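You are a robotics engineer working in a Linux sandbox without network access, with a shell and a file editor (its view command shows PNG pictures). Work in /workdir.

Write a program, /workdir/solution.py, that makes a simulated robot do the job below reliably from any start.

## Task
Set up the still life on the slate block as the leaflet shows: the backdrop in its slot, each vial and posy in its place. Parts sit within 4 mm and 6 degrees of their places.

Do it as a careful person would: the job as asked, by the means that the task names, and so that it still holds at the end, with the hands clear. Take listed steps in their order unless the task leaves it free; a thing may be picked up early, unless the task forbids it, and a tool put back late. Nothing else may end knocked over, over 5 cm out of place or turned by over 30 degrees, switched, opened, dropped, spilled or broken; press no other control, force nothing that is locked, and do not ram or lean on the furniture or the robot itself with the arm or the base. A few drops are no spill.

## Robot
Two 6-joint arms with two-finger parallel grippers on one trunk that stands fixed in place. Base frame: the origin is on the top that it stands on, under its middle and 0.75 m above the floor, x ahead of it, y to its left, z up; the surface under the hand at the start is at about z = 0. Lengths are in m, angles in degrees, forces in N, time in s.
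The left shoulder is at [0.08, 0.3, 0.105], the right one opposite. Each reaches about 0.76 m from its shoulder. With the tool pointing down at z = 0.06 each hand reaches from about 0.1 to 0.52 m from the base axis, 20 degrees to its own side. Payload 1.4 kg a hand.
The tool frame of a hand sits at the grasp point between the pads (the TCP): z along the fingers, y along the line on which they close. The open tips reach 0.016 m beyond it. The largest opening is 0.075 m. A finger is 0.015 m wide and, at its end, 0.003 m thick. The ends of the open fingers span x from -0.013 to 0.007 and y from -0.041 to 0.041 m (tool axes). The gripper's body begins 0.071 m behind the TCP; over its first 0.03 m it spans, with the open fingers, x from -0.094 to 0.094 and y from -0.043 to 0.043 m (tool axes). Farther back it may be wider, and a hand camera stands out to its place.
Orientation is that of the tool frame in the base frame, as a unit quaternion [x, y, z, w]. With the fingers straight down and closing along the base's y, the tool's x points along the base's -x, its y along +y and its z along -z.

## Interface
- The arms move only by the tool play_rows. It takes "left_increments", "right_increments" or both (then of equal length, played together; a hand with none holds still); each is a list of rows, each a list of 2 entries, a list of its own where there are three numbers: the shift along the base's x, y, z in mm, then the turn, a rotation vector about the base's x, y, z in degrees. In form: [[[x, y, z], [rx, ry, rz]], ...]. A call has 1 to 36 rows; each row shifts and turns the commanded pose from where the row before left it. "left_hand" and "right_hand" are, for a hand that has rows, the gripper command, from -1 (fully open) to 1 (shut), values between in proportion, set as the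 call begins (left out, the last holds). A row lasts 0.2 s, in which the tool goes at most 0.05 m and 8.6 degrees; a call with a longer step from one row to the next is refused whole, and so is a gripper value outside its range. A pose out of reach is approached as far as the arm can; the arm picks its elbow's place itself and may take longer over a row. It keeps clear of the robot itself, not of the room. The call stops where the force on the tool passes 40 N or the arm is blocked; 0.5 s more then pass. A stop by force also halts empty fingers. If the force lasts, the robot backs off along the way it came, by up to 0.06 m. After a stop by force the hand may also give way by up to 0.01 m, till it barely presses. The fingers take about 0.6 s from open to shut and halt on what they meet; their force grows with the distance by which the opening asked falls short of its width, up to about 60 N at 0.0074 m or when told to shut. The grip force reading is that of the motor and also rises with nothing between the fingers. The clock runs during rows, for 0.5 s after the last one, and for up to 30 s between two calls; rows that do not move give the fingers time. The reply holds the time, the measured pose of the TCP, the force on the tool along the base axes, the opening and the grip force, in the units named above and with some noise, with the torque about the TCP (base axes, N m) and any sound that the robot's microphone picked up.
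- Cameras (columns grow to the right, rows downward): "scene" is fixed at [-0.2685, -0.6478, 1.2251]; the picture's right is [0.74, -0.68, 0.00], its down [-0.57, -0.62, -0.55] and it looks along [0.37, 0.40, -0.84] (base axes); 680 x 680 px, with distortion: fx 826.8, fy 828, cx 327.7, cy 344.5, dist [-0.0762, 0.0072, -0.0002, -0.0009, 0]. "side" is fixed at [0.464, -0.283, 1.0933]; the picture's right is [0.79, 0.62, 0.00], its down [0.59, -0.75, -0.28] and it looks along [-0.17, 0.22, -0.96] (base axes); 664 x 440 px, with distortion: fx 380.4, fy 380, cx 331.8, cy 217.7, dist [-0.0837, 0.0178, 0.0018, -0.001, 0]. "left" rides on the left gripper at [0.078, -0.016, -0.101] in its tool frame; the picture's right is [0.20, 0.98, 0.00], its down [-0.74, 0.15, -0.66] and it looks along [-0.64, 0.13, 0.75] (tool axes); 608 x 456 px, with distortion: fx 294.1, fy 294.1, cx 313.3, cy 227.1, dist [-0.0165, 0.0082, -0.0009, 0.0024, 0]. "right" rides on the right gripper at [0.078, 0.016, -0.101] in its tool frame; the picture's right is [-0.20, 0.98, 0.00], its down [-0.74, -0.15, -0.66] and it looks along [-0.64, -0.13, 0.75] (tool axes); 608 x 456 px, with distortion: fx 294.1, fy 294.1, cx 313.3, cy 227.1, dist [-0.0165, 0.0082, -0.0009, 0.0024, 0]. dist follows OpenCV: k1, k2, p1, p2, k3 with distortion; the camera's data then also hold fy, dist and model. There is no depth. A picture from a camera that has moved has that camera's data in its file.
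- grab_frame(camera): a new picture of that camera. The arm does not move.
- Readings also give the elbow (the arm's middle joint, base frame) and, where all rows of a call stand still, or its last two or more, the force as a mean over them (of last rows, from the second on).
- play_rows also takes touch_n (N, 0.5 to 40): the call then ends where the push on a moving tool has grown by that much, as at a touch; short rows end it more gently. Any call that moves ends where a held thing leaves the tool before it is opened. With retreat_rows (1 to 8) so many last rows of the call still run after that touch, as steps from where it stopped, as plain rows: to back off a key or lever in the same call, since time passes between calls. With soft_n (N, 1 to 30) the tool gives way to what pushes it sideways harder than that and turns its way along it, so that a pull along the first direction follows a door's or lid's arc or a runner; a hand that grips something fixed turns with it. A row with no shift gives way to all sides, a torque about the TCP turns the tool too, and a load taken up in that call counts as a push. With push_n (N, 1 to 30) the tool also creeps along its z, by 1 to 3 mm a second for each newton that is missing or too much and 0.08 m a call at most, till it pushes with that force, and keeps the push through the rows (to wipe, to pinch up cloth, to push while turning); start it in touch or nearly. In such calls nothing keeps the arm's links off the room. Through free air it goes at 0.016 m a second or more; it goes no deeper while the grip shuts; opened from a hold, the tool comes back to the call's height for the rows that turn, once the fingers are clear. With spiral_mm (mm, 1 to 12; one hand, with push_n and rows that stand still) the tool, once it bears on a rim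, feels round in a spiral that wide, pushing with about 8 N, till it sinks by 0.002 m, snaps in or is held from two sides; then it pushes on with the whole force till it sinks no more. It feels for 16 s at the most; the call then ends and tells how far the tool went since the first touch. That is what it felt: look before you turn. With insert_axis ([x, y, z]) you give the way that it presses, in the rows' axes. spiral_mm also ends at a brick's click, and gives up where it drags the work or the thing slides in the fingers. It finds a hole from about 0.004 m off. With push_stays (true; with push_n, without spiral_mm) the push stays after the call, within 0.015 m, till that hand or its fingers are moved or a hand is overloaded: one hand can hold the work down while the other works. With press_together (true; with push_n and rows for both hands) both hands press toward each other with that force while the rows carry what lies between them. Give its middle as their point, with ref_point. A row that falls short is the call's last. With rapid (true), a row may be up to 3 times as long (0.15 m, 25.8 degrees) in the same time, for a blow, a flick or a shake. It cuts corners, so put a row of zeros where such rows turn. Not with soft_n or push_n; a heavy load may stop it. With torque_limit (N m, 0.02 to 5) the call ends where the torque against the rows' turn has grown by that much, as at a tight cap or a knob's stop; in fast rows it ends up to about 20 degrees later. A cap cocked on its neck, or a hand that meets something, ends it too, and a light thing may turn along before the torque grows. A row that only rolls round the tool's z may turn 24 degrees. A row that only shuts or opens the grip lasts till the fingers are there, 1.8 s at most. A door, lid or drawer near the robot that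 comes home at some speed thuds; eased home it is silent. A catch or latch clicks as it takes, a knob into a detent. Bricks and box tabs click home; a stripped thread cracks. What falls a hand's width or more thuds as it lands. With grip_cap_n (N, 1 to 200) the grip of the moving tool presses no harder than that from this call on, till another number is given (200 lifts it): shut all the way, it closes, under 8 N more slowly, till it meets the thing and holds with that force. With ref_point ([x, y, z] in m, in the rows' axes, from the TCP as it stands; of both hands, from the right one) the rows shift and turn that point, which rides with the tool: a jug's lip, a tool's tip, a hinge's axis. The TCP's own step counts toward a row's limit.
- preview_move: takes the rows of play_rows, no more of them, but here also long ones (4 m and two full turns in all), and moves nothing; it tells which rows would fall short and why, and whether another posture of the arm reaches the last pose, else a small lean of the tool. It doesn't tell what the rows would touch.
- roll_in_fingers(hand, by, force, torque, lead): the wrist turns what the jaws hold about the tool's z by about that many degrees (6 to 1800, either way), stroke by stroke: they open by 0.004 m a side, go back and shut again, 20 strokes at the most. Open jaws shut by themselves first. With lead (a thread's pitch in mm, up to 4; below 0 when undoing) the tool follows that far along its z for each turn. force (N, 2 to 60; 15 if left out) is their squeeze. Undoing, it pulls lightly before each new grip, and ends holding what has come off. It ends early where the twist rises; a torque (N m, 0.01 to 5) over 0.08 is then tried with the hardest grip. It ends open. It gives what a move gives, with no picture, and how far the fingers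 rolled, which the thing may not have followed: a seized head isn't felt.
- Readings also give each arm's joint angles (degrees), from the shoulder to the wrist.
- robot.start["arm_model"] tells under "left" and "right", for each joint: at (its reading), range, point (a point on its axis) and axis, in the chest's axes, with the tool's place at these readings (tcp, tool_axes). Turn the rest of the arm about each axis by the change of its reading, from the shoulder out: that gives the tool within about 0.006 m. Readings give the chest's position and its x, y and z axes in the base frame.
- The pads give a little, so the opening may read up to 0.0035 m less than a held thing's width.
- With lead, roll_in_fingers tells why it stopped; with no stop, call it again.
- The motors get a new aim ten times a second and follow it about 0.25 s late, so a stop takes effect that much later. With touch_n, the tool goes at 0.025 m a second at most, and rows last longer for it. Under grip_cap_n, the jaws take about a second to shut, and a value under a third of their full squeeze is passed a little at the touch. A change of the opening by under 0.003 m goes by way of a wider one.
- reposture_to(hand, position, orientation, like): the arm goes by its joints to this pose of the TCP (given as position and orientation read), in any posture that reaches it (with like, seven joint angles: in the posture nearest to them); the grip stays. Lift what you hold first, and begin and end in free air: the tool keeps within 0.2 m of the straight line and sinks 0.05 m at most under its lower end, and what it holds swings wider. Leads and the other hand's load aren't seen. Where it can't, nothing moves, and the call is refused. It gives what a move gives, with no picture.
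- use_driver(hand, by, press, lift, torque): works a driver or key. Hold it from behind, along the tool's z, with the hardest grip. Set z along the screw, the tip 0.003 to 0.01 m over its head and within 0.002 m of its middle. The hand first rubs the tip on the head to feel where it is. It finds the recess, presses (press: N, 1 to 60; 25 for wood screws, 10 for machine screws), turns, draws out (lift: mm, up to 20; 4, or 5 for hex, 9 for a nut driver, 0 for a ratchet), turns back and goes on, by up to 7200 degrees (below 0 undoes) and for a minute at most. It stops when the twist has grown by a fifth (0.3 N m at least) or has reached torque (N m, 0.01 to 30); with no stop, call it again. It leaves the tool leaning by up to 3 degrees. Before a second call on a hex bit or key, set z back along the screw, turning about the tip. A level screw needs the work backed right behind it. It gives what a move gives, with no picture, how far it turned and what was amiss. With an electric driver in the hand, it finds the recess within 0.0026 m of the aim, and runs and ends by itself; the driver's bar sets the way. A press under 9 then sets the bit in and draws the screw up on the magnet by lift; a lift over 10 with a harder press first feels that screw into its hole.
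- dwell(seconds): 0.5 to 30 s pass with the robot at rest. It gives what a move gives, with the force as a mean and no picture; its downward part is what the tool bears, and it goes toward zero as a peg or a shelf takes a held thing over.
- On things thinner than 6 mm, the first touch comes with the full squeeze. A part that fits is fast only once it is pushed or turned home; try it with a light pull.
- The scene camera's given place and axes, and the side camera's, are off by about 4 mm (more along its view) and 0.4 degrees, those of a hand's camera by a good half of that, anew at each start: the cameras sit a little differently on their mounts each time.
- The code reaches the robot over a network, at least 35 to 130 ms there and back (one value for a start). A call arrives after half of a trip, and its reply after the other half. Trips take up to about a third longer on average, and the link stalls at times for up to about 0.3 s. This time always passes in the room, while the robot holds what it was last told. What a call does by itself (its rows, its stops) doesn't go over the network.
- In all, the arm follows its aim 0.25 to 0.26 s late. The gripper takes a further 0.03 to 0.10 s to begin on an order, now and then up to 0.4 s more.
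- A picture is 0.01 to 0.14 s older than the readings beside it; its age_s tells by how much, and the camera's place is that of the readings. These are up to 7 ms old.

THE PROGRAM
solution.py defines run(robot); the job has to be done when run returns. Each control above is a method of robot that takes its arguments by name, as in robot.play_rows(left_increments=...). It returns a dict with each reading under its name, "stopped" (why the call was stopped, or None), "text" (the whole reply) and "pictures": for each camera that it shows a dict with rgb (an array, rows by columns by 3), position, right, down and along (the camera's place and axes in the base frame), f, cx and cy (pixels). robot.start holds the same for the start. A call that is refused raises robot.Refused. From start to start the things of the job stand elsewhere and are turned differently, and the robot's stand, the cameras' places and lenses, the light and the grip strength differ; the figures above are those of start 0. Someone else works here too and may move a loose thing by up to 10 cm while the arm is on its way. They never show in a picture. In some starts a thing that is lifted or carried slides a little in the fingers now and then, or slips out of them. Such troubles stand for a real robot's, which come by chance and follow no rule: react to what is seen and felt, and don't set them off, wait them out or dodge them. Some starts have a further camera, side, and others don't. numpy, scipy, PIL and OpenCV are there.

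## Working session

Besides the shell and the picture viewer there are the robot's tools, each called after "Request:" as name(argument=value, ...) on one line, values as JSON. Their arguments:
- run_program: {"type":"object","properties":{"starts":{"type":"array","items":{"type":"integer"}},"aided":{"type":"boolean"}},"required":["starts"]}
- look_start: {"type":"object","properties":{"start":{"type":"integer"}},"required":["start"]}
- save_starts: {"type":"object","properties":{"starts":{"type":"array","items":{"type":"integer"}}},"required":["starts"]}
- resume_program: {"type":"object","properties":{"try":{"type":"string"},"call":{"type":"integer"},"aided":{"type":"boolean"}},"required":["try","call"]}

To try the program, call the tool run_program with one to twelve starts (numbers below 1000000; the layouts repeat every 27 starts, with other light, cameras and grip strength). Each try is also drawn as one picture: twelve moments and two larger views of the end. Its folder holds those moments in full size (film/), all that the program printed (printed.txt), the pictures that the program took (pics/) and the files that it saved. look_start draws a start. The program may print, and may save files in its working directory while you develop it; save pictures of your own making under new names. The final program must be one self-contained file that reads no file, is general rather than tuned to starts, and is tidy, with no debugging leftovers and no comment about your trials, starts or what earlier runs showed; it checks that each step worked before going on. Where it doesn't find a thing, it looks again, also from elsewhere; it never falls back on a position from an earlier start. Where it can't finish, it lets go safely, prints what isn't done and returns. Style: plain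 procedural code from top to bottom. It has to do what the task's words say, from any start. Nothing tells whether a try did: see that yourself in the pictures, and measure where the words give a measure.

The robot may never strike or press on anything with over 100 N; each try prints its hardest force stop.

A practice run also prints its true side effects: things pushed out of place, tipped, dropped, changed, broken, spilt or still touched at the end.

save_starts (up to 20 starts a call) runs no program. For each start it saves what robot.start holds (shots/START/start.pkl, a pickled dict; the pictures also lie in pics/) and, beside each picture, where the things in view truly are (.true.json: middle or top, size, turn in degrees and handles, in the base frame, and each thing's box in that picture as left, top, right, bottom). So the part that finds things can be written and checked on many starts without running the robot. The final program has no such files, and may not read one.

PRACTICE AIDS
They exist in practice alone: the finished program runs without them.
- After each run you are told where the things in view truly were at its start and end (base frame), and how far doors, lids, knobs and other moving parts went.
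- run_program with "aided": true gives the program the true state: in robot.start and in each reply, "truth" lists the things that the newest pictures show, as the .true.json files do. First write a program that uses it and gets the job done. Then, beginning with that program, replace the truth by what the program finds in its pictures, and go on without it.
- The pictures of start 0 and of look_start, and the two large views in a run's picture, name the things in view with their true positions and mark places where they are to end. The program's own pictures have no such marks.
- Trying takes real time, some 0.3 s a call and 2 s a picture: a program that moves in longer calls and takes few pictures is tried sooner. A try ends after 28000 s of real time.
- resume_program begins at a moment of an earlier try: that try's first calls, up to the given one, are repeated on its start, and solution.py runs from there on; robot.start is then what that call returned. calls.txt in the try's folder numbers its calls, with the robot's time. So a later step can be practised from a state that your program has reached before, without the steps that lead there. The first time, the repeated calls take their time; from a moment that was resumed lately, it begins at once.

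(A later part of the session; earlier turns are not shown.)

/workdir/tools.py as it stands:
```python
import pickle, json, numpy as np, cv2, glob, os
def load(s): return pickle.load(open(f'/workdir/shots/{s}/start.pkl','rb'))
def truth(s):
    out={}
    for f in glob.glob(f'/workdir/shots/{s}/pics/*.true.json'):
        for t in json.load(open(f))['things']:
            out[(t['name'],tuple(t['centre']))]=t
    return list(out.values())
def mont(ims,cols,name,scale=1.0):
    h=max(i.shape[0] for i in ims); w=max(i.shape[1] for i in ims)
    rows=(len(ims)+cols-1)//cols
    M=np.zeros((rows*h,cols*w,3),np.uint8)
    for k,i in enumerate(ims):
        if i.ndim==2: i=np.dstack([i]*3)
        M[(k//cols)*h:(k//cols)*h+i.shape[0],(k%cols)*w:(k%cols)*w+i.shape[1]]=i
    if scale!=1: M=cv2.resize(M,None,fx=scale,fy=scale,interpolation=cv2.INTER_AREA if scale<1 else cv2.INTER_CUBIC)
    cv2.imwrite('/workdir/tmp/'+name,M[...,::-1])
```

Request:
run_program(starts=[0], aided=true)

```text
start 0: the program ran to its end; ended at 35 s after 38 calls; force stops 0; side effects: none; picture: runs/003_start0/film.png
truly, at the start (base frame, m): slate block middle [0.366, -0.22, 0.015], turned 55.0 degrees; backdrop board middle [0.556, 0.096, 0.116], turned -111.0 degrees; short glass vial middle [0.404, -0.02, 0.028], turned -142.0 degrees; pink dried posy middle [0.274, -0.474, 0.02], turned -84.0 degrees; medium glass vial middle [0.241, -0.105, 0.036], turned -166.0 degrees; yellow dried posy middle [0.204, -0.481, 0.02], turned -84.0 degrees; tall glass vial middle [0.258, 0.187, 0.044], turned -65.0 degrees; teal dried posy middle [0.344, -0.467, 0.02], turned -84.0 degrees; stem rest middle [0.266, -0.399, 0.007], turned -84.0 degrees; still life leaflet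 middle [0.608, -0.237, 0.133], turned -97.0 degrees; slotted block middle [0.558, 0.095, 0.013], turned -111.0 degrees; clear pane middle [0.276, 0.663, 0.095], turned -90.0 degrees; slotted block middle [0.277, 0.663, 0.013], turned -90.0 degrees
truly, at the end (base frame, m): slate block middle [0.366, -0.22, 0.015], turned 55.0 degrees; backdrop board middle [0.556, 0.096, 0.116], turned -111.0 degrees; short glass vial middle [0.404, -0.02, 0.028], turned -142.0 degrees; pink dried posy middle [0.274, -0.474, 0.02], turned -84.0 degrees; medium glass vial middle [0.241, -0.105, 0.036], turned -166.0 degrees; yellow dried posy middle [0.204, -0.481, 0.02], turned -84.0 degrees; tall glass vial middle [0.258, 0.187, 0.044], turned -65.0 degrees; teal dried posy middle [0.344, -0.467, 0.02], turned -84.0 degrees; stem rest middle [0.266, -0.399, 0.007], turned -84.0 degrees; still life leaflet middle [0.608, -0.237, 0.133], turned -97.0 degrees; slotted block middle [0.558, 0.095, 0.013], turned -111.0 degrees; clear pane middle [0.276, 0.663, 0.095], turned -90.0 degrees; slotted block middle [0.277, 0.663, 0.013], turned -90.0 degrees
th', 'pictures']) taken {'position': array([ 0.3197, -0.2772,  0.226 ]), 'right': array([0.2126, 0.977 , 0.0112]), 'down': array([ 0.7451, -0.1695,  0.645 ]), 'along': array([ 0.6321, -0.1288, -0.764 ]), 'f': 294.1, 'cx': 313.3, 'cy': 227.1, 'fy': 294.1, 'dist': array([-0.0165,  0.0082, -0.0009,  0.0024,  0.    ]), 'model': 'radial', 'age_s': 0.036} [{'name': 'slate block', 'centre': [0.366, -0.22, 0.015], 'size': [0.22, 0.086, 0.03], 'yaw': 55.0, 'tilt': 0, 'foot_top_z': [0.0, 0.03]}, {'name': 'backdrop board', 'centre': [0.556, 0.096, 0.116], 'size': [0.18, 0.003, 0.22], 'yaw': -111.0, 'tilt': 1, 'foot_top_z': [0.006, 0.226]}, {'name':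 'short glass vial', 'centre': [0.404, -0.02, 0.028], 'size': [0.02, 0.02, 0.056], 'yaw': -142.0, 'tilt': 0, 'foot_top_z': [0.0, 0.056]}, {'name': 'pink dried posy', 'centre': [0.274, -0.474, 0.02], 'size': [0.04, 0.04, 0.21], 'yaw': -84.0, 'tilt': 90, 'foot_top_z': [0.0, 0.04]}, {'name': 'medium glass vial', 'centre': [0.241, -0.105, 0.036], 'size': [0.02, 0.02, 0.072], 'yaw': -166.0, 'tilt': 0, 'foot_top_z': [0.0, 0.072]}, {'name': 'yellow dried posy', 'centre': [0.204, -0.481, 0.02], 'size': [0.04, 0.04, 0.21], 'yaw': -84.0, 'tilt': 90, 'foot_top_z': [0.0, 0.04]}, {'name': 'tall glass vial', 'centre': [0.258, 0.187, 0.044], 'size': [0.02, 0.02, 0.088], 'yaw': -65.0, 'tilt': 0, 'foot_top_z': [0.0, 0.088]}, {'name': 'teal dried posy', 'centre': [0.344, -0.467, 0.02], 'size': [0.04, 0.04, 0.21], 'yaw': -84.0, 'tilt': 90, 'foot_top_z': [0.0, 0.04]}, {'name': 'stem rest', 'centre': [0.266, -0.399, 0.007], 'size': [0.024, 0.2, 0.014], 'yaw': -84.0, 'tilt': 0, 'foot_top_z': [0.0, 0.015]}, {'name': 'still life leaflet', 'centre': [0.608, -0.237, 0.133], 'size': [0.42, 0.193, 0.265], 'yaw': -97.0, 'tilt': 0, 'foot_top_z': [0.0, 0.265]}, {'name': 'slotted block', 'centre': [0.558, 0.095, 0.013], 'size': [0.08, 0.06, 0.026], 'yaw': -111.0, 'tilt': 0, 'foot_top_z': [0.0, 0.026]}, {'name': 'clear pane', 'centre': [0.276, 0.663, 0.095], 'size': [0.127, 0.002, 0.178], 'yaw': -90.0, 'tilt': 1, 'foot_top_z': [0.006, 0.184]}, {'name': 'slotted block', 'centre': [0.277, 0.663, 0.013], 'size': [0.08, 0.06, 0.026], 'yaw': -90.0, 'tilt': 0, 'foot_top_z': [0.0, 0.026]}]
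half 32.7 None [0.3964, -0.2924, 0.1247] [0.004, 1.0, 0.007, -0.006] [0.7, 25.1, 0.0, 74.1, 81.5, 89.2, 1.3] [-4.5, 0.0, -0.7] 0.038 [] 47.7
shut 34.6 None [0.396, -0.2925, 0.125] [0.004, 1.0, 0.007, -0.007] [0.7, 25.1, 0.0, 74.1, 81.6, 89.2, 1.2] [-3.8, 0.1, -2.2] 0.0 [] 50.7
```

```bash
cd /workdir; ls runs/003_start0 runs/003_start0/*/ | head -60; cut -c1-420 runs/003_start0/printed.txt; head -5 runs/003_start0/calls.txt
```

```text
runs/003_start0:
calls.txt
film
film.png
pics
printed.txt
solution.py

runs/003_start0/film/:
00_0s.png
01_6s.png
02_6s.png
03_11s.png
04_17s.png
05_17s.png
06_22s.png
07_22s.png
08_28s.png
09_35s.png
10_35s.png
11_35s.png

runs/003_start0/pics/:
000_left.json
000_left.png
000_right.json
000_right.png
000_scene.json
000_scene.png
000_side.json
000_side.png
039_right.json
039_right.png
041_right.json
041_right.png
044_right.json
044_right.png
/workdir/runs/003_start0 ['Refused', 'start']
start 0.0 None [0.398, -0.2945, 0.1221] [0.003, 1.0, 0.006, -0.01] [0.5, 25.9, 0.0, 73.6, 81.7, 89.2, 0.7] [-0.2, -0.8, -0.7] 0.075 ['scene', 'right', 'left', 'side'] 0.0
zero 1.0 None [0.398, -0.2942, 0.1221] [0.003, 1.0, 0.007, -0.011] [0.5, 25.9, 0.0, 73.6, 81.7, 89.2, 0.7] [-0.3, -0.2, -0.1] 0.075 [] 1.3
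clock: 1.0
left_position: [0.3984, 0.2944, 0.1086]
left_orientation: [-0.003, 1.0, -0.005, -0.005]
left_contact_force: [0.8, 0.0, -0.7]
left_mean force: [0.1, -0.1, -0.15]
left_ft_torque: [0.01, -0.03, 0.02]
left_width: 0.075
left_grasp_force: 0.0
left_joint angles: [0.5, 25.2, 0.0, 77.5, 77.9, 89.4, 0.8]
left_elbow: [0.193, 0.299, 0.344]
right_position: [0.398, -0.2942, 0.1221]
right_orientation: [0.003, 1.0, 0.007, -0.011]
right_contact_force: [-0.3, -0.2, -0.1]
right_mean force: [-0.17, 0.16, 0.28]
right_ft_torque: [0.01, 0.03, -0.01]
right_width: 0.075
right_grasp_force: 0.1
right_joint angles: [0.5, 25.9, 0.0, 73.6, 81.7, 89.2, 0.7]
right_elbow: [0.195, -0.299, 0.343]
right joints allow a turn about the tool's z of: [120.0, -120.0]
chest position: [-0.0001, 0.0002, 0.1049]
chest axes: [[1.0, 0.0, 0.0], [0.0, 1.0, 0.0], [0.0, 0.0, 1.0]]
dict_keys(['stopped', 'text', 'clock', 'left_position', 'left_orientation', 'left_contact_force', 'left_mean force', 'left_ft_torque', 'left_width', 'left_grasp_force', 'left_joint angles', 'left_elbow', 'right_position', 'right_orientation', 'right_contact_force', 'right_mean force', 'right_ft_torque', 'right_width', 'right_grasp_force', 'right_joint angles', 'right_elbow', "right joints allow a turn about the tool'
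zero 2.0 None [0.398, -0.2942, 0.1221] [0.003, 1.0, 0.007, -0.011] [0.5, 25.9, 0.0, 73.6, 81.7, 89.2, 0.7] [-0.5, -0.2, -0.2] 0.075 [] 2.4
zero 3.0 None [0.398, -0.2942, 0.1221] [0.003, 1.0, 0.007, -0.011] [0.5, 25.9, 0.0, 73.6, 81.7, 89.2, 0.7] [-0.3, 0.7, -0.1] 0.075 [] 3.7
zero 4.0 None [0.398, -0.2942, 0.1221] [0.003, 1.0, 0.007, -0.011] [0.5, 25.9, 0.0, 73.6, 81.7, 89.2, 0.7] [0.1, -0.1, 0.2] 0.075 [] 4.9
up2 4.7 None [0.3977, -0.294, 0.1222] [0.002, 1.0, 0.007, -0.011] [0.5, 25.9, 0.0, 73.6, 81.7, 89.2, 0.8] [-1.6, -0.9, -0.8] 0.075 [] 5.8
up2 5.5 None [0.3968, -0.2945, 0.1232] [0.003, 1.0, 0.007, -0.012] [0.5, 25.9, 0.0, 73.3, 82.2, 89.2, 0.7] [-2.8, -0.2, -1.7] 0.075 [] 7.2
up2 6.3 None [0.3973, -0.2944, 0.1264] [0.003, 1.0, 0.007, -0.01] [0.5, 25.9, 0.0, 72.6, 82.7, 89.2, 0.7] [-3.3, -0.2, -0.5] 0.075 [] 9.8
up2 7.1 None [0.3965, -0.2945, 0.1266] [0.003, 1.0, 0.007, -0.012] [0.4, 25.9, 0.0, 72.6, 82.9, 89.2, 0.7] [-2.6, 0.7, -1.9] 0.075 [] 10.8
up2 7.9 None [0.3975, -0.2947, 0.1299] [0.003, 1.0, 0.007, -0.01] [0.4, 25.9, 0.0, 71.7, 83.5, 89.2, 0.7] [-3.4, -0.1, -2.1] 0.075 [] 11.8
up2 8.7 None [0.3966, -0.2943, 0.1315] [0.003, 1.0, 0.007, -0.011] [0.5, 25.9, 0.0, 71.4, 83.9, 89.2, 0.7] [-2.7, 0.5, -1.5] 0.075 [] 12.5
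dn2 9.5 None [0.3968, -0.2945, 0.1315] [0.003, 1.0, 0.007, -0.011] [0.5, 25.9, 0.0, 71.4, 83.9, 89.2, 0.7] [0.0, 0.0, -0.7] 0.075 [] 13.2
dn2 10.3 None [0.3971, -0.2939, 0.1314] [0.002, 1.0, 0.007, -0.01] [0.6, 25.9, 0.0, 71.4, 83.8, 89.2, 0.8] [0.5, 0.1, 0.1] 0.075 [] 13.9
dn2 11.1 None [0.3983, -0.2943, 0.131] [0.003, 1.0, 0.007, -0.008] [0.5, 25.9, 0.0, 71.5, 83.5, 89.2, 0.7] [1.6, -0.4, 1.5] 0.075 [] 14.6
dn2 12.0 None [0.3983, -0.2944, 0.1292] [0.003, 1.0, 0.007, -0.008] [0.5, 25.9, 0.0, 71.9, 83.1, 89.2, 0.7] [0.8, 0.7, 0.7] 0.075 [] 17.0
dn2 12.8 None [0.3988, -0.2946, 0.1286] [0.003, 1.0, 0.007, -0.007] [0.4, 25.9, 0.0, 72.0, 82.9, 89.2, 0.7] [2.0, -0.8, 1.2] 0.075 [] 18.1
dn2 13.6 None [0.3987, -0.2947, 0.1258] [0.003, 1.0, 0.007, -0.008] [0.4, 25.9, 0.0, 72.6, 82.4, 89.2, 0.7] [1.2, -1.4, 0.9] 0.075 [] 19.2
y2 14.4 None [0.3979, -0.2938, 0.1243] [0.002, 1.0, 0.007, -0.01] [0.6, 25.9, 0.0, 73.1, 82.1, 89.2, 0.8] [1.9, -0.4, 1.4] 0.075 [] 20.3
y2 15.2 None [0.3979, -0.2931, 0.1244] [0.001, 1.0, 0.007, -0.01] [0.7, 25.9, 0.0, 73.1, 82.1, 89.2, 0.8] [2.7, -0.5, 1.0] 0.075 [] 21.4
y2 15.9 None [0.3979, -0.2917, 0.1242] [0.0, 1.0, 0.007, -0.01] [0.9, 25.9, 0.0, 73.1, 82.1, 89.2, 0.9] [1.9, 0.2, 2.0] 0.075 [] 22.1
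y2 16.7 None [0.3978, -0.2891, 0.1239] [0.0, 1.0, 0.007, -0.011] [1.3, 25.9, 0.0, 73.1, 82.1, 89.2, 1.3] [0.7, -0.1, 0.1] 0.075 [] 22.8
y2 17.5 None [0.3975, -0.2876, 0.124] [0.001, 1.0, 0.007, -0.011] [1.5, 25.9, 0.0, 73.1, 82.1, 89.2, 1.6] [0.5, -0.3, 0.5] 0.075 [] 24.5
y2 18.3 None [0.3976, -0.2857, 0.124] [0.001, 1.0, 0.007, -0.011] [1.8, 25.9, 0.0, 73.1, 82.1, 89.2, 1.9] [-0.5, -0.4, -0.5] 0.075 [] 25.5
-y2 19.1 None [0.3977, -0.286, 0.124] [0.001, 1.0, 0.006, -0.011] [1.8, 25.9, 0.0, 73.1, 82.1, 89.2, 1.9] [1.1, -0.6, 1.4] 0.075 [] 26.8
-y2 19.9 None [0.3975, -0.2865, 0.124] [0.002, 1.0, 0.006, -0.011] [1.7, 25.9, 0.0, 73.1, 82.1, 89.2, 1.8] [1.8, 0.1, 0.8] 0.075 [] 28.0
-y2 20.7 None [0.3975, -0.2873, 0.1241] [0.003, 1.0, 0.006, -0.01] [1.5, 25.9, 0.0, 73.1, 82.2, 89.2, 1.8] [0.1, -0.2, 0.1] 0.075 [] 29.3
-y2 21.5 None [0.3975, -0.2878, 0.1241] [0.003, 1.0, 0.006, -0.01] [1.4, 25.9, 0.0, 73.1, 82.2, 89.2, 1.8] [0.3, 0.3, 0.6] 0.075 [] 30.3
-y2 22.3 None [0.3976, -0.2907, 0.124] [0.005, 1.0, 0.006, -0.01] [1.0, 25.9, 0.0, 73.1, 82.1, 89.2, 1.6] [0.1, -0.1, 0.6] 0.075 [] 31.2
-y2 23.1 None [0.3978, -0.2918, 0.1239] [0.005, 1.0, 0.006, -0.01] [0.8, 25.9, 0.0, 73.2, 82.1, 89.2, 1.4] [0.1, 0.8, 1.1] 0.075 [] 33.2
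x-60 24.2 None [0.3362, -0.2932, 0.1213] [0.004, 1.0, 0.006, -0.022] [0.7, 12.8, 0.0, 91.7, 78.0, 89.2, 1.3] [2.5, 0.1, 1.2] 0.075 [] 34.7
dwell 26.8 None [0.3381, -0.2933, 0.1203] [0.005, 1.0, 0.006, -0.018] [0.7, 12.8, 0.0, 91.8, 77.4, 89.2, 1.3] [2.9, 0.6, -0.4] 0.075 [] 37.7
x+60 28.0 None [0.3984, -0.2925, 0.123] [0.004, 1.0, 0.007, 0.0] [0.7, 24.9, 0.0, 74.6, 80.5, 89.2, 1.3] [-3.6, 0.5, -2.3] 0.075 [] 39.1
dwell 30.6 None [0.3959, -0.2924, 0.1243] [0.004, 1.0, 0.007, -0.005] [0.7, 24.9, 0.0, 74.4, 81.3, 89.2, 1.3] [-4.2, 0.8, -2.5] 0.075 [] 43.2
{'stopped': None, 'text': 'right hand would fall short: row 1 (row 1: joint 4 at its end (1 is at the shoulder); short by 0.175 m and 0.0 degrees; no clear posture reaches the last pose from here)', 'right hand would fall short': 'row 1 (row 1: joint 4 at its end (1 is at the shoulder); short by 0.175 m and 0.0 degrees; no clear posture reaches the last pose from here)', 'truth': [{'name': 'slate block', 'centre': [0
dict_keys(['stopped', 'text', 'taken', 'truth', 'pictures']) taken {'position': array([ 0.3197, -0.2772,  0.226 ]), 'right': array([0.2126, 0.977 , 0.0112]), 'down': array([ 0.7451, -0.1695,  0.645 ]), 'along': array([ 0.6321, -0.1288, -0.764 ]), 'f': 294.1, 'cx': 313.3, 'cy': 227.1, 'fy': 294.1, 'dist': array([-0.0165,  0.0082, -0.0009,  0.0024,  0.    ]), 'model': 'radial', 'age_s': 0.036} [{'name': 'slate block', 
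half 32.7 None [0.3964, -0.2924, 0.1247] [0.004, 1.0, 0.007, -0.006] [0.7, 25.1, 0.0, 74.1, 81.5, 89.2, 1.3] [-4.5, 0.0, -0.7] 0.038 [] 47.7
shut 34.6 None [0.396, -0.2925, 0.125] [0.004, 1.0, 0.007, -0.007] [0.7, 25.1, 0.0, 74.1, 81.6, 89.2, 1.2] [-3.8, 0.1, -2.2] 0.0 [] 50.7
1 1.0 s play_rows
2 2.0 s play_rows
3 3.0 s play_rows
4 4.0 s play_rows
5 4.7 s play_rows
```

```bash
cd /workdir; cat > src/a_kin.py <<'EOF'
import numpy as np
import cv2
from scipy import ndimage
from scipy.optimize import least_squares
from scipy.spatial.transform import Rotation

# ---------------------------------------------------------------- frames

UP = np.array([0.0, 0.0, 1.0])


def unit(v):
    v = np.asarray(v, float)
    return v / (np.linalg.norm(v, axis=-1, keepdims=True) + 1e-12)


def turn(vector):
    return Rotation.from_rotvec(vector).as_matrix()


def turn_vector(matrix):
    return Rotation.from_matrix(matrix).as_rotvec()


def frame(rotation=np.eye(3), position=(0, 0, 0)):
    rotation, position = np.asarray(rotation, float), np.asarray(position, float)
    out = np.zeros(np.broadcast_shapes(rotation.shape[:-2], position.shape[:-1]) + (4, 4))
    out[..., :3, :3], out[..., :3, 3], out[..., 3, 3] = rotation, position, 1
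    return out


def flat_frame(x, y, yaw, z=0.0):
    return frame(about(2, yaw), (x, y, z))


def inverse(pose):
    back = np.swapaxes(pose[..., :3, :3], -1, -2)
    return frame(back, -(back @ pose[..., :3, 3:])[..., 0])


def apply(pose, points):
    return np.asarray(points, float) @ pose[:3, :3].T + pose[:3, 3]


def shifted(pose, offset):
    return frame(pose[..., :3, :3], pose[..., :3, 3] + offset)


def nudge(six):
    return frame(turn(six[3:6]), six[:3])


def about(axis, angle):
    """Rotation matrices about a coordinate axis, for any array of angles."""
    angle = np.asarray(angle, float)
    i, j = (axis + 1) % 3, (axis + 2) % 3
    out = np.zeros(angle.shape + (3, 3))
    out[..., axis, axis] = 1
    out[..., i, i] = out[..., j, j] = np.cos(angle)
    out[..., j, i] = np.sin(angle)
    out[..., i, j] = -out[..., j, i]
    return out


def yaw_of(vector):
    return np.arctan2(vector[1], vector[0])


def wrap(angle):
    return (angle + np.pi) % (2 * np.pi) - np.pi


# ---------------------------------------------------------------- arm kinematics

HANDS = ("left", "right")
OTHER = {"left": "right", "right": "left"}
FOOT = {"left": np.array([0.06, 0.3, 0.0]), "right": np.array([0.06, -0.3, 0.0])}
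JOINT_SIGN = {"left": np.array([-1, 1, 1, 1, 1, -1]), "right": np.array([1, 1, 1, 1, -1, 1])}
JOINT_AXIS = (2, 1, 1, 1, 2, 0)
LINK = np.array([[0.02, 0, 0.105], [0, 0, 0.264], [0.245, 0, 0.06], [0.074, 0, 0], [0, 0, 0], [0.1663, 0, -0.044]])
TOOL_AXES = np.array([[0, 0, 1.0], [0, 1, 0], [-1, 0, 0]])
JOINT_LOW = np.radians([-146, -88, -88, -88, -88, -118])
JOINT_HIGH = np.radians([146, 118, 85, 88, 88, 118])


def chain(hand, q):
    """Each link's rotation and origin, and the tool's pose, for joint angles q (..., 6)."""
    q = np.asarray(q, float)
    rotation, point = np.eye(3), FOOT[hand] + np.zeros(q.shape[:-1] + (3,))
    rotations, points = [], []
    for k in range(6):
        rotation = rotation @ about(JOINT_AXIS[k], q[..., k])
        rotations.append(rotation)
        points.append(point)
        point = point + rotation @ LINK[k]
    return rotations, points, frame(rotation @ TOOL_AXES, point)


def tool_pose(hand, q):
    return chain(hand, q)[2]


def joints_for(hand, pose):
    """Joint angles for tool poses (..., 4, 4) and the room left to the nearest limit (below 0: out of reach)."""
    flange = pose[..., :3, :3] @ TOOL_AXES.T
    wrist = pose[..., :3, 3] - flange @ LINK[5] - FOOT[hand]
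    q1 = np.arctan2(wrist[..., 1], wrist[..., 0])
    local = about(2, -q1) @ flange
    pitch = np.arctan2(-local[..., 2, 0], local[..., 0, 0])
    q5 = np.arcsin(np.clip(local[..., 1, 0], -1, 1))
    q6 = np.arctan2(-local[..., 1, 2], local[..., 1, 1])
    out = np.hypot(wrist[..., 0], wrist[..., 1]) - LINK[0, 0] - LINK[3, 0] * np.cos(pitch)
    high = wrist[..., 2] - LINK[0, 2] + LINK[3, 0] * np.sin(pitch)
    upper, fore = LINK[1, 2], np.linalg.norm(LINK[2])
    cosine = (out ** 2 + high ** 2 - upper ** 2 - fore ** 2) / (2 * upper * fore)
    bend = np.arccos(np.clip(cosine, -1, 1))
    q2 = np.arctan2(out, high) - np.arctan2(fore * np.sin(bend), upper + fore * np.cos(bend))
    q3 = bend - np.arctan2(LINK[2, 0], LINK[2, 2])
    q = np.stack([q1, q2, q3, wrap(pitch - q2 - q3), q5, q6], -1)
    room = np.minimum(np.minimum(q - JOINT_LOW, JOINT_HIGH - q).min(-1), (bend - 0.2) / 2)
    return q, room


def read_joints(hand, reply):
    angles = np.delete(reply[hand + "_joint angles"], 2) - np.array([0, 0, 90, 0, 90, 0])
    return np.radians(angles) * JOINT_SIGN[hand]
EOF
cat > tmp/t1.py <<'EOF'
import sys; sys.path[:0]=['/workdir','/workdir/src']
from tools import *; from a_kin import *
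np.set_printoptions(precision=4,suppress=True,linewidth=150)
for h in HANDS:
    X=[];E=[]
    for s in range(40):
        if s==22: continue
        d=load(s); at=np.array(d['arm_model'][h]['at'])
        q=read_joints(h,{h+'_joint angles':at}); T=tool_pose(h,q)
        E.append(np.r_[T[:3,3]-d[h+'_position'],joints_for(h,T)[0]-q])
        p=d['pictures'][h]; C=frame(np.array([p['right'],p['down'],p['along']]).T,p['position'])
        M=inverse(T)@C; X.append(np.r_[M[:3,3],turn_vector(M[:3,:3]),p['f'],p['fy'],p['cx'],p['cy'],p['dist'][0]])
    print(np.abs(E).max(0)); print(np.mean(X,0),'\n',np.std(X,0)); print(M)
for t in truth(23): print(t['name'],t['centre'],t['yaw'])
for s in range(0,40,3): 
    p=load(s)['pictures']['side']; print(s,p['position'],p['along'],p['f'],p['rgb'].shape)
EOF
python3 tmp/t1.py
```

```text
[0.0002 0.0002 0.0004 0.     0.     0.     0.     0.     0.    ]
[  0.0782  -0.0162  -0.101   -0.5996  -0.4877   1.3039 294.1    294.1    313.3    227.1     -0.0165] 
 [0.0004 0.0004 0.0001 0.0009 0.0008 0.0009 0.     0.     0.     0.     0.    ]
[[ 0.2026 -0.7382 -0.6434  0.0786]
 [ 0.9793  0.1525  0.1333 -0.0165]
 [-0.0003 -0.657   0.7538 -0.101 ]
 [ 0.      0.      0.      1.    ]]
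[0.0002 0.0003 0.0002 0.     0.     0.     0.     0.     0.    ]
[  0.0782   0.0163  -0.101   -0.515   -0.6322   1.69   294.1    294.1    313.3    227.1     -0.0165] 
 [0.0006 0.0005 0.0001 0.001  0.0009 0.0009 0.     0.     0.     0.     0.    ]
[[-0.203  -0.7381 -0.6434  0.0786]
 [ 0.9792 -0.1533 -0.1331  0.0165]
 [-0.0004 -0.6571  0.7539 -0.1009]
 [ 0.      0.      0.      1.    ]]
slate block [0.267, -0.055, 0.015] 5.0
backdrop board [0.493, 0.079, 0.116] -64.0
short glass vial [0.365, 0.127, 0.028] 52.0
pink dried posy [0.327, -0.432, 0.02] -69.0
medium glass vial [0.341, -0.152, 0.036] -113.0
yellow dried posy [0.261, -0.457, 0.02] -69.0
tall glass vial [0.285, 0.186, 0.044] -84.0
teal dried posy [0.392, -0.407, 0.02] -69.0
stem rest [0.3, -0.362, 0.007] -69.0
slotted block [0.494, 0.08, 0.013] -64.0
clear pane [0.276, 0.663, 0.095] -90.0
slotted block [0.277, 0.663, 0.013] -90.0
still life leaflet [0.622, -0.25, 0.133] -87.0
0 [ 0.464  -0.283   1.0933] [-0.1726  0.219  -0.9603] 380.4 (440, 664, 3)
3 [ 0.2803 -0.324   1.1164] [ 0.0991  0.1689 -0.9806] 549.9 (440, 664, 3)
6 [ 0.2761 -0.4871  1.1074] [ 0.0701  0.3014 -0.9509] 518.6 (440, 664, 3)
9 [ 0.4676 -0.2169  1.4482] [-0.164   0.0794 -0.9833] 549.9 (440, 664, 3)
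12 [ 0.0964 -0.2628  1.0883] [ 0.164   0.1028 -0.9811] 484.4 (440, 664, 3)
15 [ 0.0639 -0.1671  1.0894] [ 0.2055  0.3284 -0.9219] 481.8 (440, 664, 3)
18 [ 0.1122 -0.2102  1.0755] [ 0.2979  0.1217 -0.9468] 485.1 (440, 664, 3)
21 [ 0.0563 -0.35    1.1154] [ 0.1497  0.1159 -0.9819] 464.1 (440, 664, 3)
24 [0.2273 0.0412 1.0836] [ 0.0121 -0.2008 -0.9796] 480.3 (440, 664, 3)
27 [-0.0625 -0.2099  1.4176] [ 0.298   0.0946 -0.9499] 549.9 (440, 664, 3)
30 [ 0.1499 -0.4483  1.0768] [ 0.1779  0.2127 -0.9608] 515.8 (440, 664, 3)
33 [-0.4508 -0.1729  1.2115] [ 0.5799  0.052  -0.8131] 549.9 (440, 664, 3)
36 [-0.1073 -0.0535  1.4234] [ 0.2623 -0.0596 -0.9631] 549.9 (440, 664, 3)
39 [-0.1252 -0.2737  1.3819] [ 0.3037  0.0793 -0.9494] 549.9 (440, 664, 3)
```

```bash
cd /workdir; cat > tmp/exp_common.py <<'EOF'

import pickle, time
S={}
LOG=[]
def init(robot):
    S['robot']=robot; S['r']=robot.start
    S['cmd']={h:tool_pose(h,read_joints(h,robot.start)) for h in HANDS}
def play(h,poses,**kw):
    rows=[]
    for P in poses:
        C=S['cmd'][h]
        rows.append([((P[:3,3]-C[:3,3])*1000).tolist(),np.degrees(turn_vector(P[:3,:3]@C[:3,:3].T)).tolist()]); S['cmd'][h]=P
    for i in range(0,len(rows),36):
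        S['r']=S['robot'].play_rows(**{h+'_increments':rows[i:i+36]},**kw)
        if S['r']['stopped']: print('STOP',S['r']['stopped'])
    return S['r']
def movej(h,q,pad=2):
    q0=joints_for(h,S['cmd'][h])[0]
    n=int(np.abs(q-q0).sum()/np.radians(12))+2
    while True:
        P=[tool_pose(h,q0+(q-q0)*t) for t in np.linspace(0,1,n+1)]
        if all(np.linalg.norm(turn_vector(a[:3,:3]@b[:3,:3].T))<0.14 and np.linalg.norm(a[:3,3]-b[:3,3])<0.045 for a,b in zip(P,P[1:])): break
        n+=1
    return play(h,P[1:]+[P[-1]]*pad)
def snap(cam,tag):
    p=S['robot'].grab_frame(camera=cam)['pictures'][cam]
    LOG.append(dict(tag=tag,cam=cam,pic=p,r={k:v for k,v in S['r'].items() if k not in('pictures','text')},cmd=dict(S['cmd'])))
MOUNT={'left':nudge([0.0782,-0.0162,-0.101,-0.5996,-0.4877,1.3039]),'right':nudge([0.0782,0.0162,-0.101,-0.515,-0.6322,1.69])}
def views(h,target,n,dist,rng,zmin=0.11):
    q=rng.uniform(JOINT_LOW+0.05,JOINT_HIGH-0.05,(200000,6)); 
    q[:,0]=yaw_of(np.array(target)-FOOT[h])+rng.uniform(-0.5,0.5,len(q)); q[:,1]=rng.uniform(-0.9,0.7,len(q))
    R,P,T=chain(h,q); C=T@MOUNT[h]
    v=np.array(target)-C[:,:3,3]; d=np.linalg.norm(v,axis=1); vc=np.einsum('nij,ni->nj',C[:,:3,:3],v/d[:,None])
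    ok=(d>dist[0])&(d<dist[1])&(vc@unit([0,-0.35,1])>0.97)&(T[:,2,3]>zmin)&(v[:,2]/d<-0.6)&(P[4][:,2]>0.2)&(P[3][:,2]>0.2)&(T[:,0,3]<0.36)&(P[4][:,0]<0.36)&(T[:,0,3]>0.15)&(P[4][:,0]>0.15)&(joints_for(h,T)[1]>0.03)
    print(ok.sum())
    return q[ok][:n]
EOF
cat src/a_kin.py tmp/exp_common.py > solution.py; cat >> solution.py <<'EOF'
def run(robot):
    init(robot); rng=np.random.default_rng(0)
    home=np.radians([0,-50,40,50,0,0])
    for h in HANDS:
        q=joints_for(h,S['cmd'][h])[0]; hq=home.copy(); hq[0]=q[0]; movej(h,hq); movej(h,home); snap(h,'home')
    snap('scene','home'); snap('side','home')
    for h in ('right','left'):
        Q=list(views(h,[0.267,-0.055,0.03],22 if h=='right' else 12,(0.17,0.3),rng))
        q=home
        while Q:
            i=int(np.argmin([np.abs(a-q).sum() for a in Q])); q=Q.pop(i); movej(h,q); snap(h,'block')
        if h=='right':
            for q in views(h,[0.327,-0.432,0.02],4,(0.15,0.22),rng,0.08):
                movej(h,home); movej(h,q); snap(h,'posy')
        movej(h,home)
    # gripper portraits
    q=joints_for('left',frame(about(2,-1.2)@about(1,-0.25)@TOOL_AXES,[0.25,0.02,0.42])); print(q); movej('left',q[0])
    for roll in (-100,-50,0,50,100):
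        q=joints_for('right',frame(about(2,0.35)@about(1,0.3)@about(0,np.radians(roll))@TOOL_AXES,[0.42,-0.15,0.3])); print(q); movej('right',q[0])
        for c in ('left','side','scene'): snap(c,'grip')
    play('right',[S['cmd']['right']]*5,right_hand=0.5)
    for c in ('left','side','scene','right'): snap(c,'grip')
    play('right',[S['cmd']['right']]*5,right_hand=1)
    for c in ('left','side','scene','right'): snap(c,'grip')
    pickle.dump(LOG,open('log.pkl','wb'))
EOF
```

```text
(no output)
```

Request:
run_program(starts=[23], aided=true)

```text
start 23: the program ran to its end; ended at 181 s after 121 calls; force stops 0; side effects: none; picture: runs/004_start23/film.png
truly, at the start (base frame, m): slate block middle [0.267, -0.055, 0.015], turned 5.0 degrees; backdrop board middle [0.493, 0.079, 0.116], turned -64.0 degrees; short glass vial middle [0.365, 0.127, 0.028], turned 52.0 degrees; pink dried posy middle [0.327, -0.432, 0.02], turned -69.0 degrees; medium glass vial middle [0.341, -0.152, 0.036], turned -113.0 degrees; yellow dried posy middle [0.261, -0.457, 0.02], turned -69.0 degrees; tall glass vial middle [0.285, 0.186, 0.044], turned -84.0 degrees; teal dried posy middle [0.392, -0.407, 0.02], turned -69.0 degrees; stem rest middle [0.3, -0.362, 0.007], turned -69.0 degrees; slotted block middle [0.494, 0.08, 0.013], turned -64.0 degrees; clear pane middle [0.276, 0.663, 0.095], turned -90.0 degrees; slotted block middle [0.277, 0.663, 0.013], turned -90.0 degrees; still life leaflet middle [0.622, -0.25, 0.133], turned -87.0 degrees
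truly, at the end (base frame, m): slate block middle [0.267, -0.055, 0.015], turned 5.0 degrees; backdrop board middle [0.493, 0.079, 0.116], turned -64.0 degrees; short glass vial middle [0.365, 0.127, 0.028], turned 52.0 degrees; pink dried posy middle [0.327, -0.432, 0.02], turned -69.0 degrees; medium glass vial middle [0.341, -0.152, 0.036], turned -113.0 degrees; yellow dried posy middle [0.261, -0.457, 0.02], turned -69.0 degrees; tall glass vial middle [0.285, 0.186, 0.044], turned -84.0 degrees; teal dried posy middle [0.392, -0.407, 0.02], turned -69.0 degrees; still life leaflet middle [0.622, -0.25, 0.133], turned -87.0 degrees; slotted block middle [0.494, 0.08, 0.013], turned -64.0 degrees; stem rest middle [0.3, -0.362, 0.007], turned -69.0 degrees
126
62
105
(array([-0.75308892, -0.62576478,  0.53335488, -0.18351853, -0.4320646 ,
       -0.11801761]), np.float64(0.8319900971673391))
(array([ 0.61005741, -0.41185781,  0.58266805,  0.13898298, -0.24819166,
       -1.66685781]), np.float64(0.39263070489612595))
(array([ 0.56082987, -0.36370308,  0.41744528,  0.25263792, -0.20128104,
       -0.80950442]), np.float64(0.7740352997031149))
(array([ 0.42152277, -0.35282833,  0.35135017,  0.30220164, -0.06832322,
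        0.02116938]), np.float64(0.7409877464070259))
(array([ 0.28216766, -0.38287758,  0.43080135,  0.25272685,  0.06479836,
        0.85259069]), np.float64(0.7807133369378342))
(array([ 0.23725787, -0.43885365,  0.60021464,  0.14044182,  0.10768665,
        1.71188227]), np.float64(0.3476062493161707))
```

```bash
cd /workdir; python3 -c "
from tools import *
L=pickle.load(open('runs/004_start23/log.pkl','rb'))
g=[l['pic']['rgb'][::-1,::-1] for l in L if l['tag']=='grip' and l['cam']=='left']+[l['pic']['rgb'] for l in L if l['tag']=='grip' and l['cam']=='right']
mont(g,3,'a.png',0.9)
g=[l['pic']['rgb'] for l in L if l['tag']=='posy'][:3]+[l['pic']['rgb'] for l in L if l['tag']=='block'][::6]
mont(g,3,'b.png',1)
"
```

```text
(no output)
```

View /workdir/tmp/a.png

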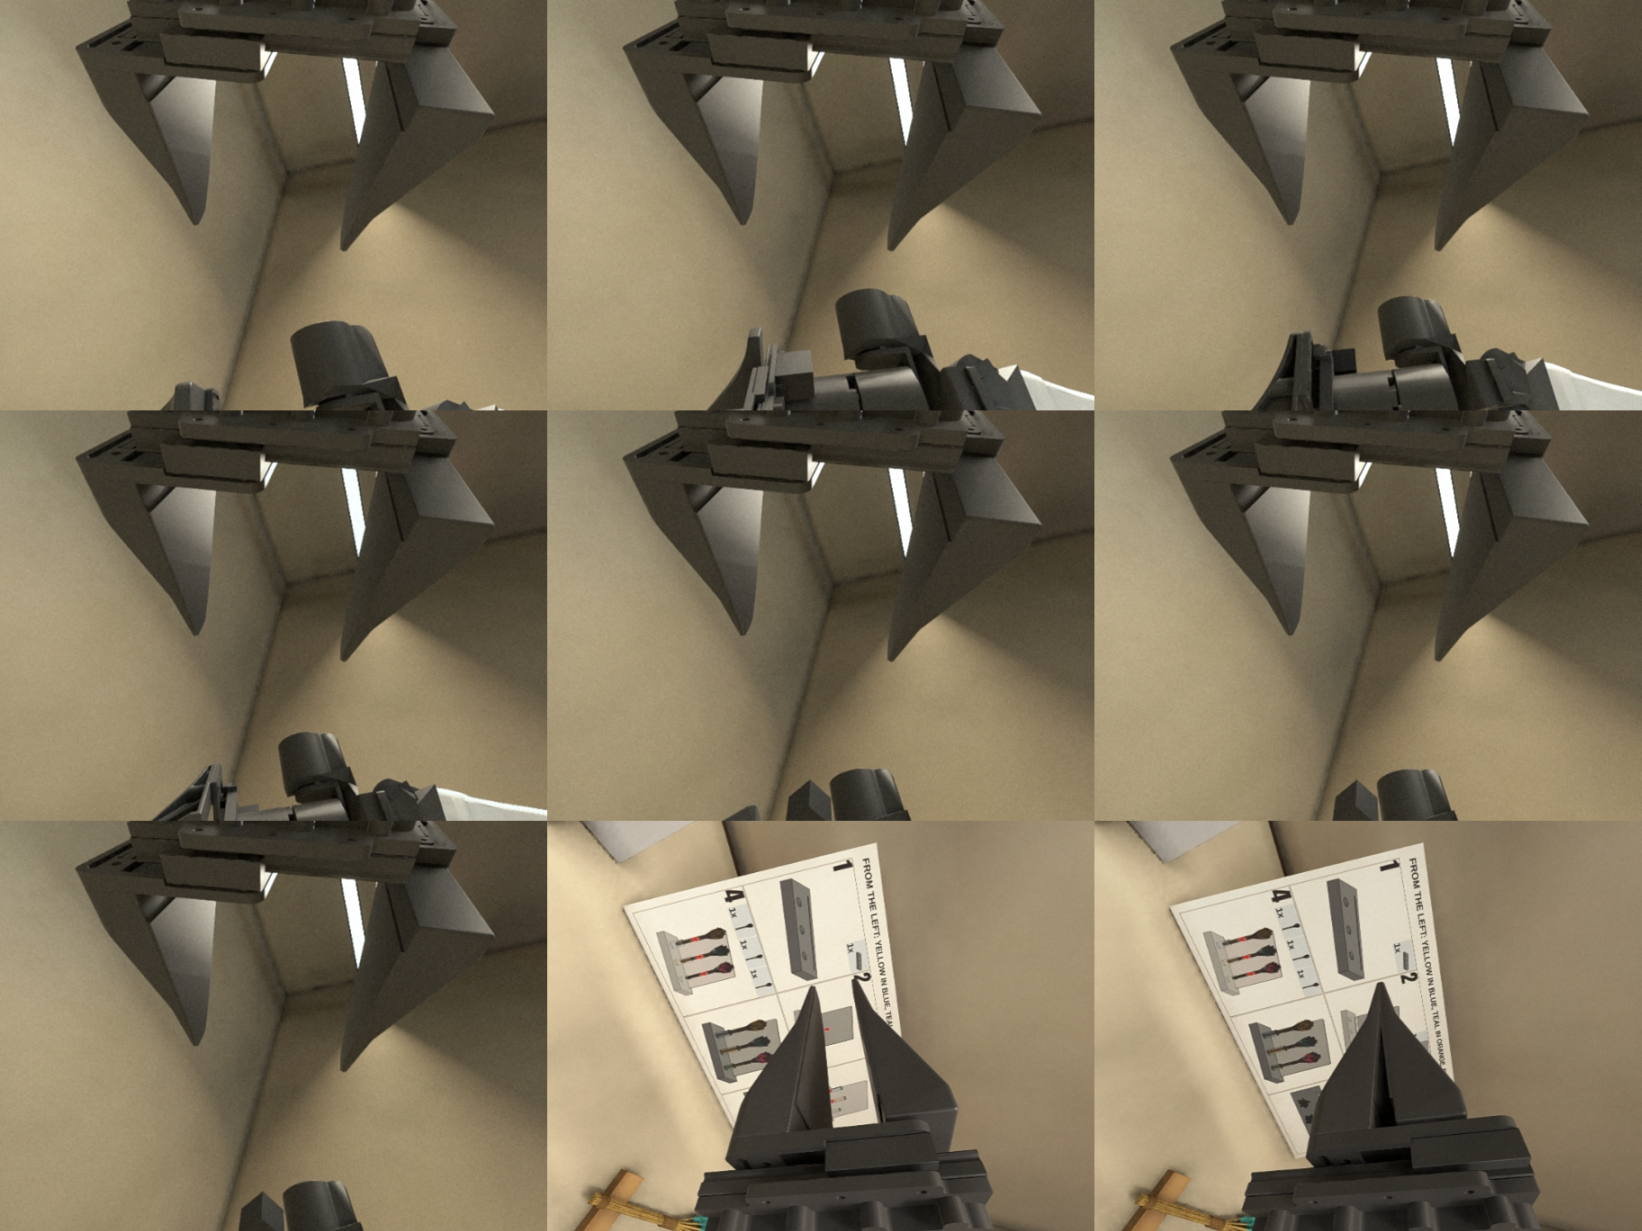

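View /workdir/tmp/b.png

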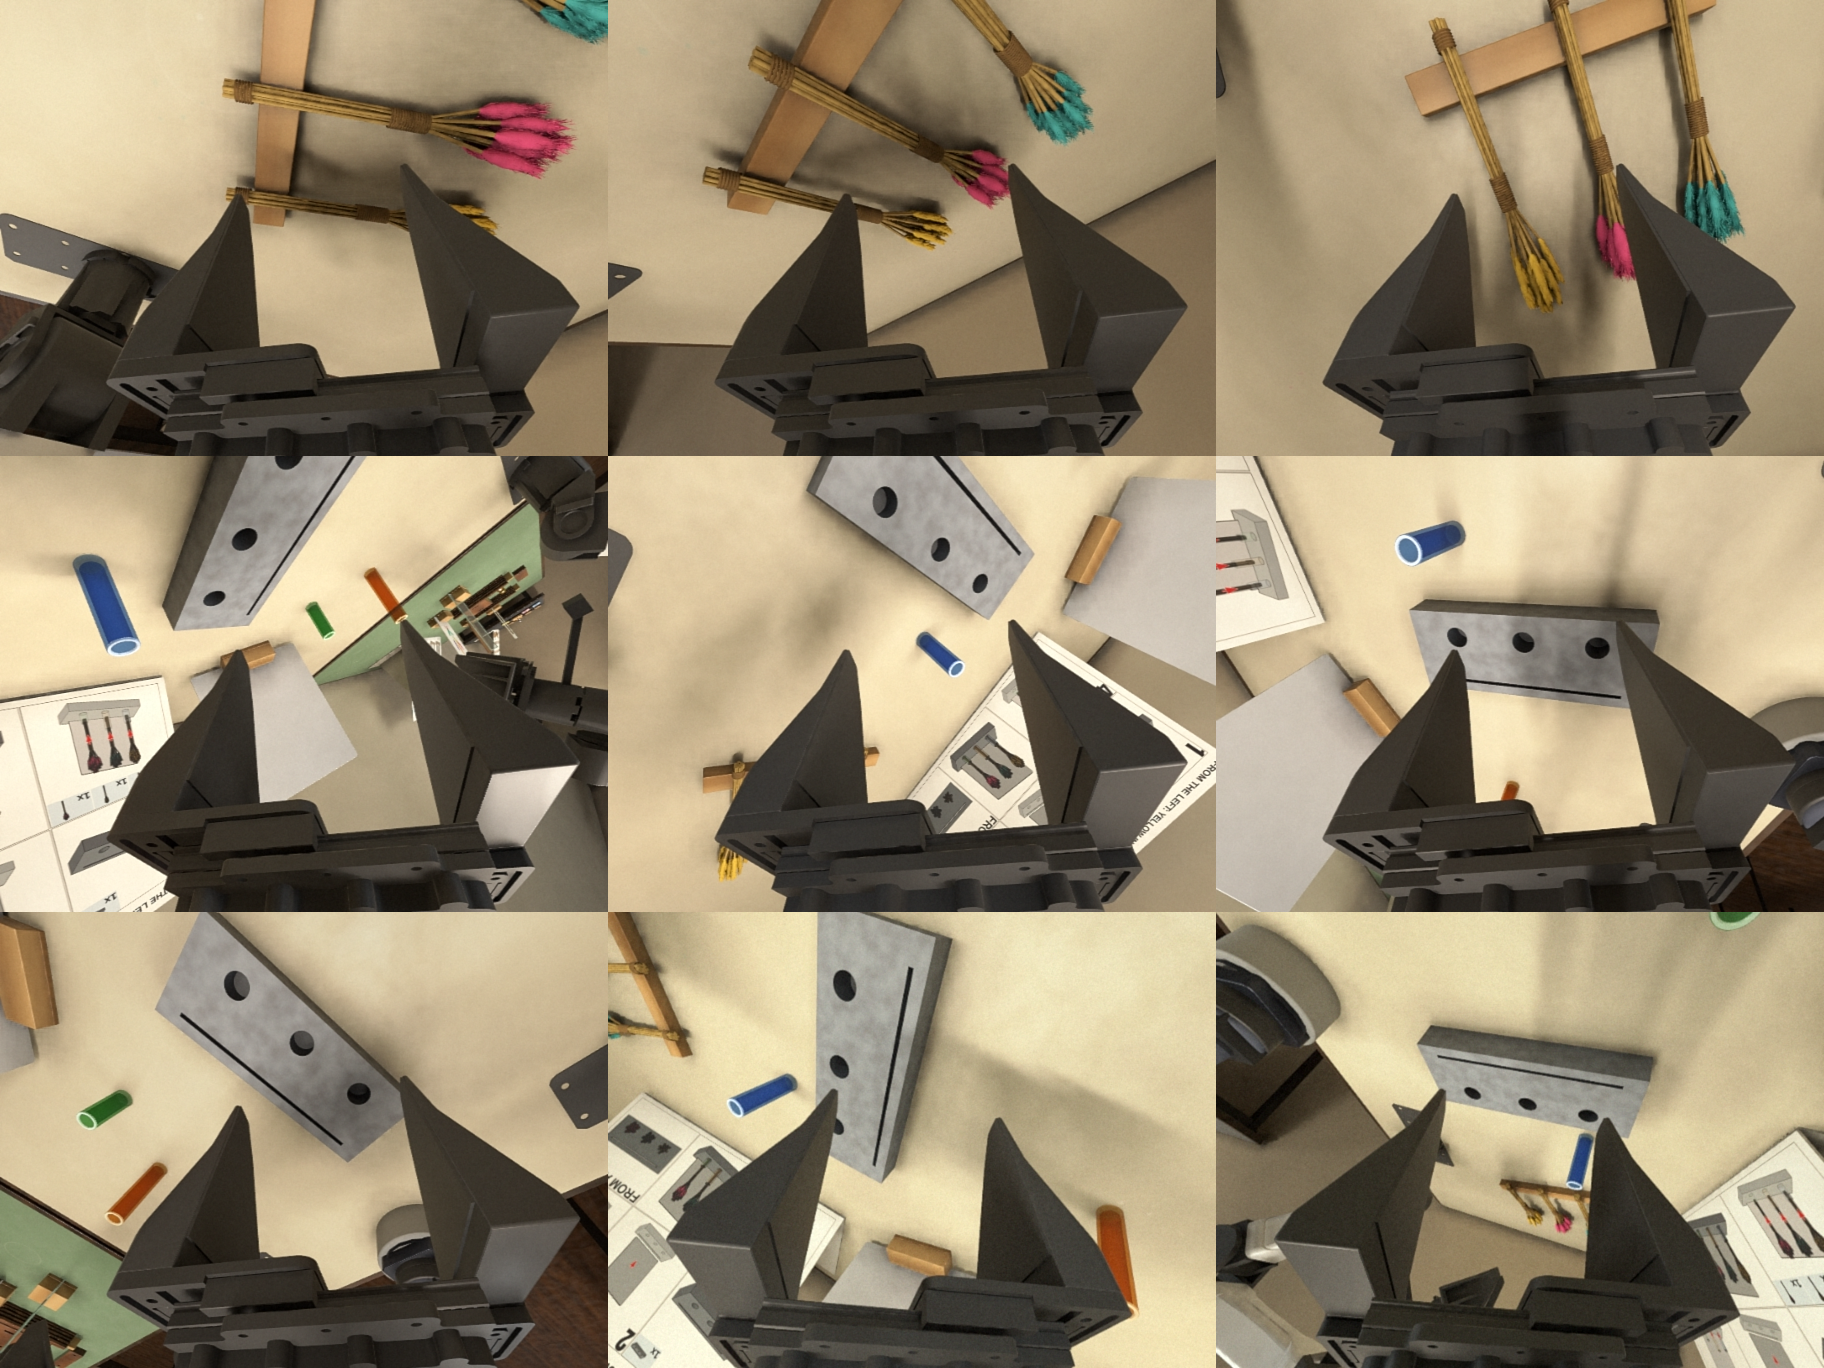

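```bash
cd /workdir; cat > src/b_cam.py <<'EOF'
from a_kin import *
# ---------------------------------------------------------------- cameras

MOUNT = {"left": nudge([0.0782, -0.0162, -0.101, -0.5996, -0.4877, 1.3039]),
         "right": nudge([0.0782, 0.0162, -0.101, -0.515, -0.6322, 1.69])}


def make_view(name, picture):
    axes = np.array([picture["right"], picture["down"], picture["along"]], float).T
    rgb = np.ascontiguousarray(picture["rgb"], np.uint8)
    return {"name": name, "rgb": rgb, "f": np.array([picture["f"], picture.get("fy", picture["f"])], float),
            "c": np.array([picture["cx"], picture["cy"]], float),
            "dist": np.array(picture.get("dist", np.zeros(5)), float),
            "read": frame(turn(turn_vector(axes)), picture["position"]),
            "pose": frame(turn(turn_vector(axes)), picture["position"])}


def pixels(view, local):
    """Pixels of points given in the camera's frame; far outside the picture for what it cannot see."""
    depth = np.maximum(local[..., 2], 1e-4)
    x, y = local[..., 0] / depth, local[..., 1] / depth
    k1, k2, p1, p2, k3 = view["dist"]
    r2 = x * x + y * y
    near = r2 < 2.5
    gain = 1 + near * r2 * (k1 + r2 * (k2 + r2 * k3))
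    u = x * gain + near * (2 * p1 * x * y + p2 * (r2 + 2 * x * x))
    v = y * gain + near * (p1 * (r2 + 2 * y * y) + 2 * p2 * x * y)
    return np.where(local[..., 2:] > 0.01, np.clip(np.stack([u, v], -1) * view["f"] + view["c"], -9e3, 9e3), -9e3)


def project(view, points):
    return pixels(view, apply(inverse(view["pose"]), points))


def rays(view, uv):
    """Unit rays through pixels, in the camera's frame."""
    matrix = np.array([[view["f"][0], 0, view["c"][0]], [0, view["f"][1], view["c"][1]], [0, 0, 1]])
    flat = cv2.undistortPoints(np.asarray(uv, float).reshape(-1, 1, 2), matrix, view["dist"])[:, 0]
    return unit(np.c_[flat, np.ones(len(flat))])


def on_level(view, uv, z):
    way = rays(view, uv) @ view["pose"][:3, :3].T
    eye = view["pose"][:3, 3]
    return eye + way * ((z - eye[2]) / np.minimum(way[:, 2:], -1e-3))


def sample(image, uv):
    """Bilinear samples of an image at pixels (..., 2); zero outside."""
    flat = np.asarray(uv, np.float32).reshape(-1, 2)
    grid = np.zeros((-(-max(len(flat), 1) // 512) * 512, 2), np.float32)
    grid[:len(flat)] = flat
    out = cv2.remap(image, grid.reshape(-1, 512, 2), None, cv2.INTER_LINEAR)
    return out.reshape((-1,) + image.shape[2:])[:len(flat)].reshape(np.shape(uv)[:-1] + image.shape[2:])
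EOF
cat > tmp/t2.py <<'EOF'
import sys; sys.path[:0]=['/workdir','/workdir/src']
from tools import *; from b_cam import *
np.set_printoptions(precision=4,suppress=True,linewidth=150)
L=[l for l in pickle.load(open('runs/004_start23/log.pkl','rb')) if l['tag']=='block']
B=flat_frame(0.267,-0.055,np.radians(5),0.03)
gx,gy=np.meshgrid(np.arange(-150,150)*.001,np.arange(80,-80,-1)*.001)
G=apply(B,np.stack([gx,gy,0*gx],-1))
ims=[]
for l in L:
    v=make_view(l['cam'],l['pic']); im=sample(v['rgb'],project(v,G)).copy()
    cv2.rectangle(im,(40,37),(260,123),(255,0,0),1); ims.append(im)
mont(ims,5,'a.png',0.8)
EOF
python3 tmp/t2.py
```

```text
(no output)
```

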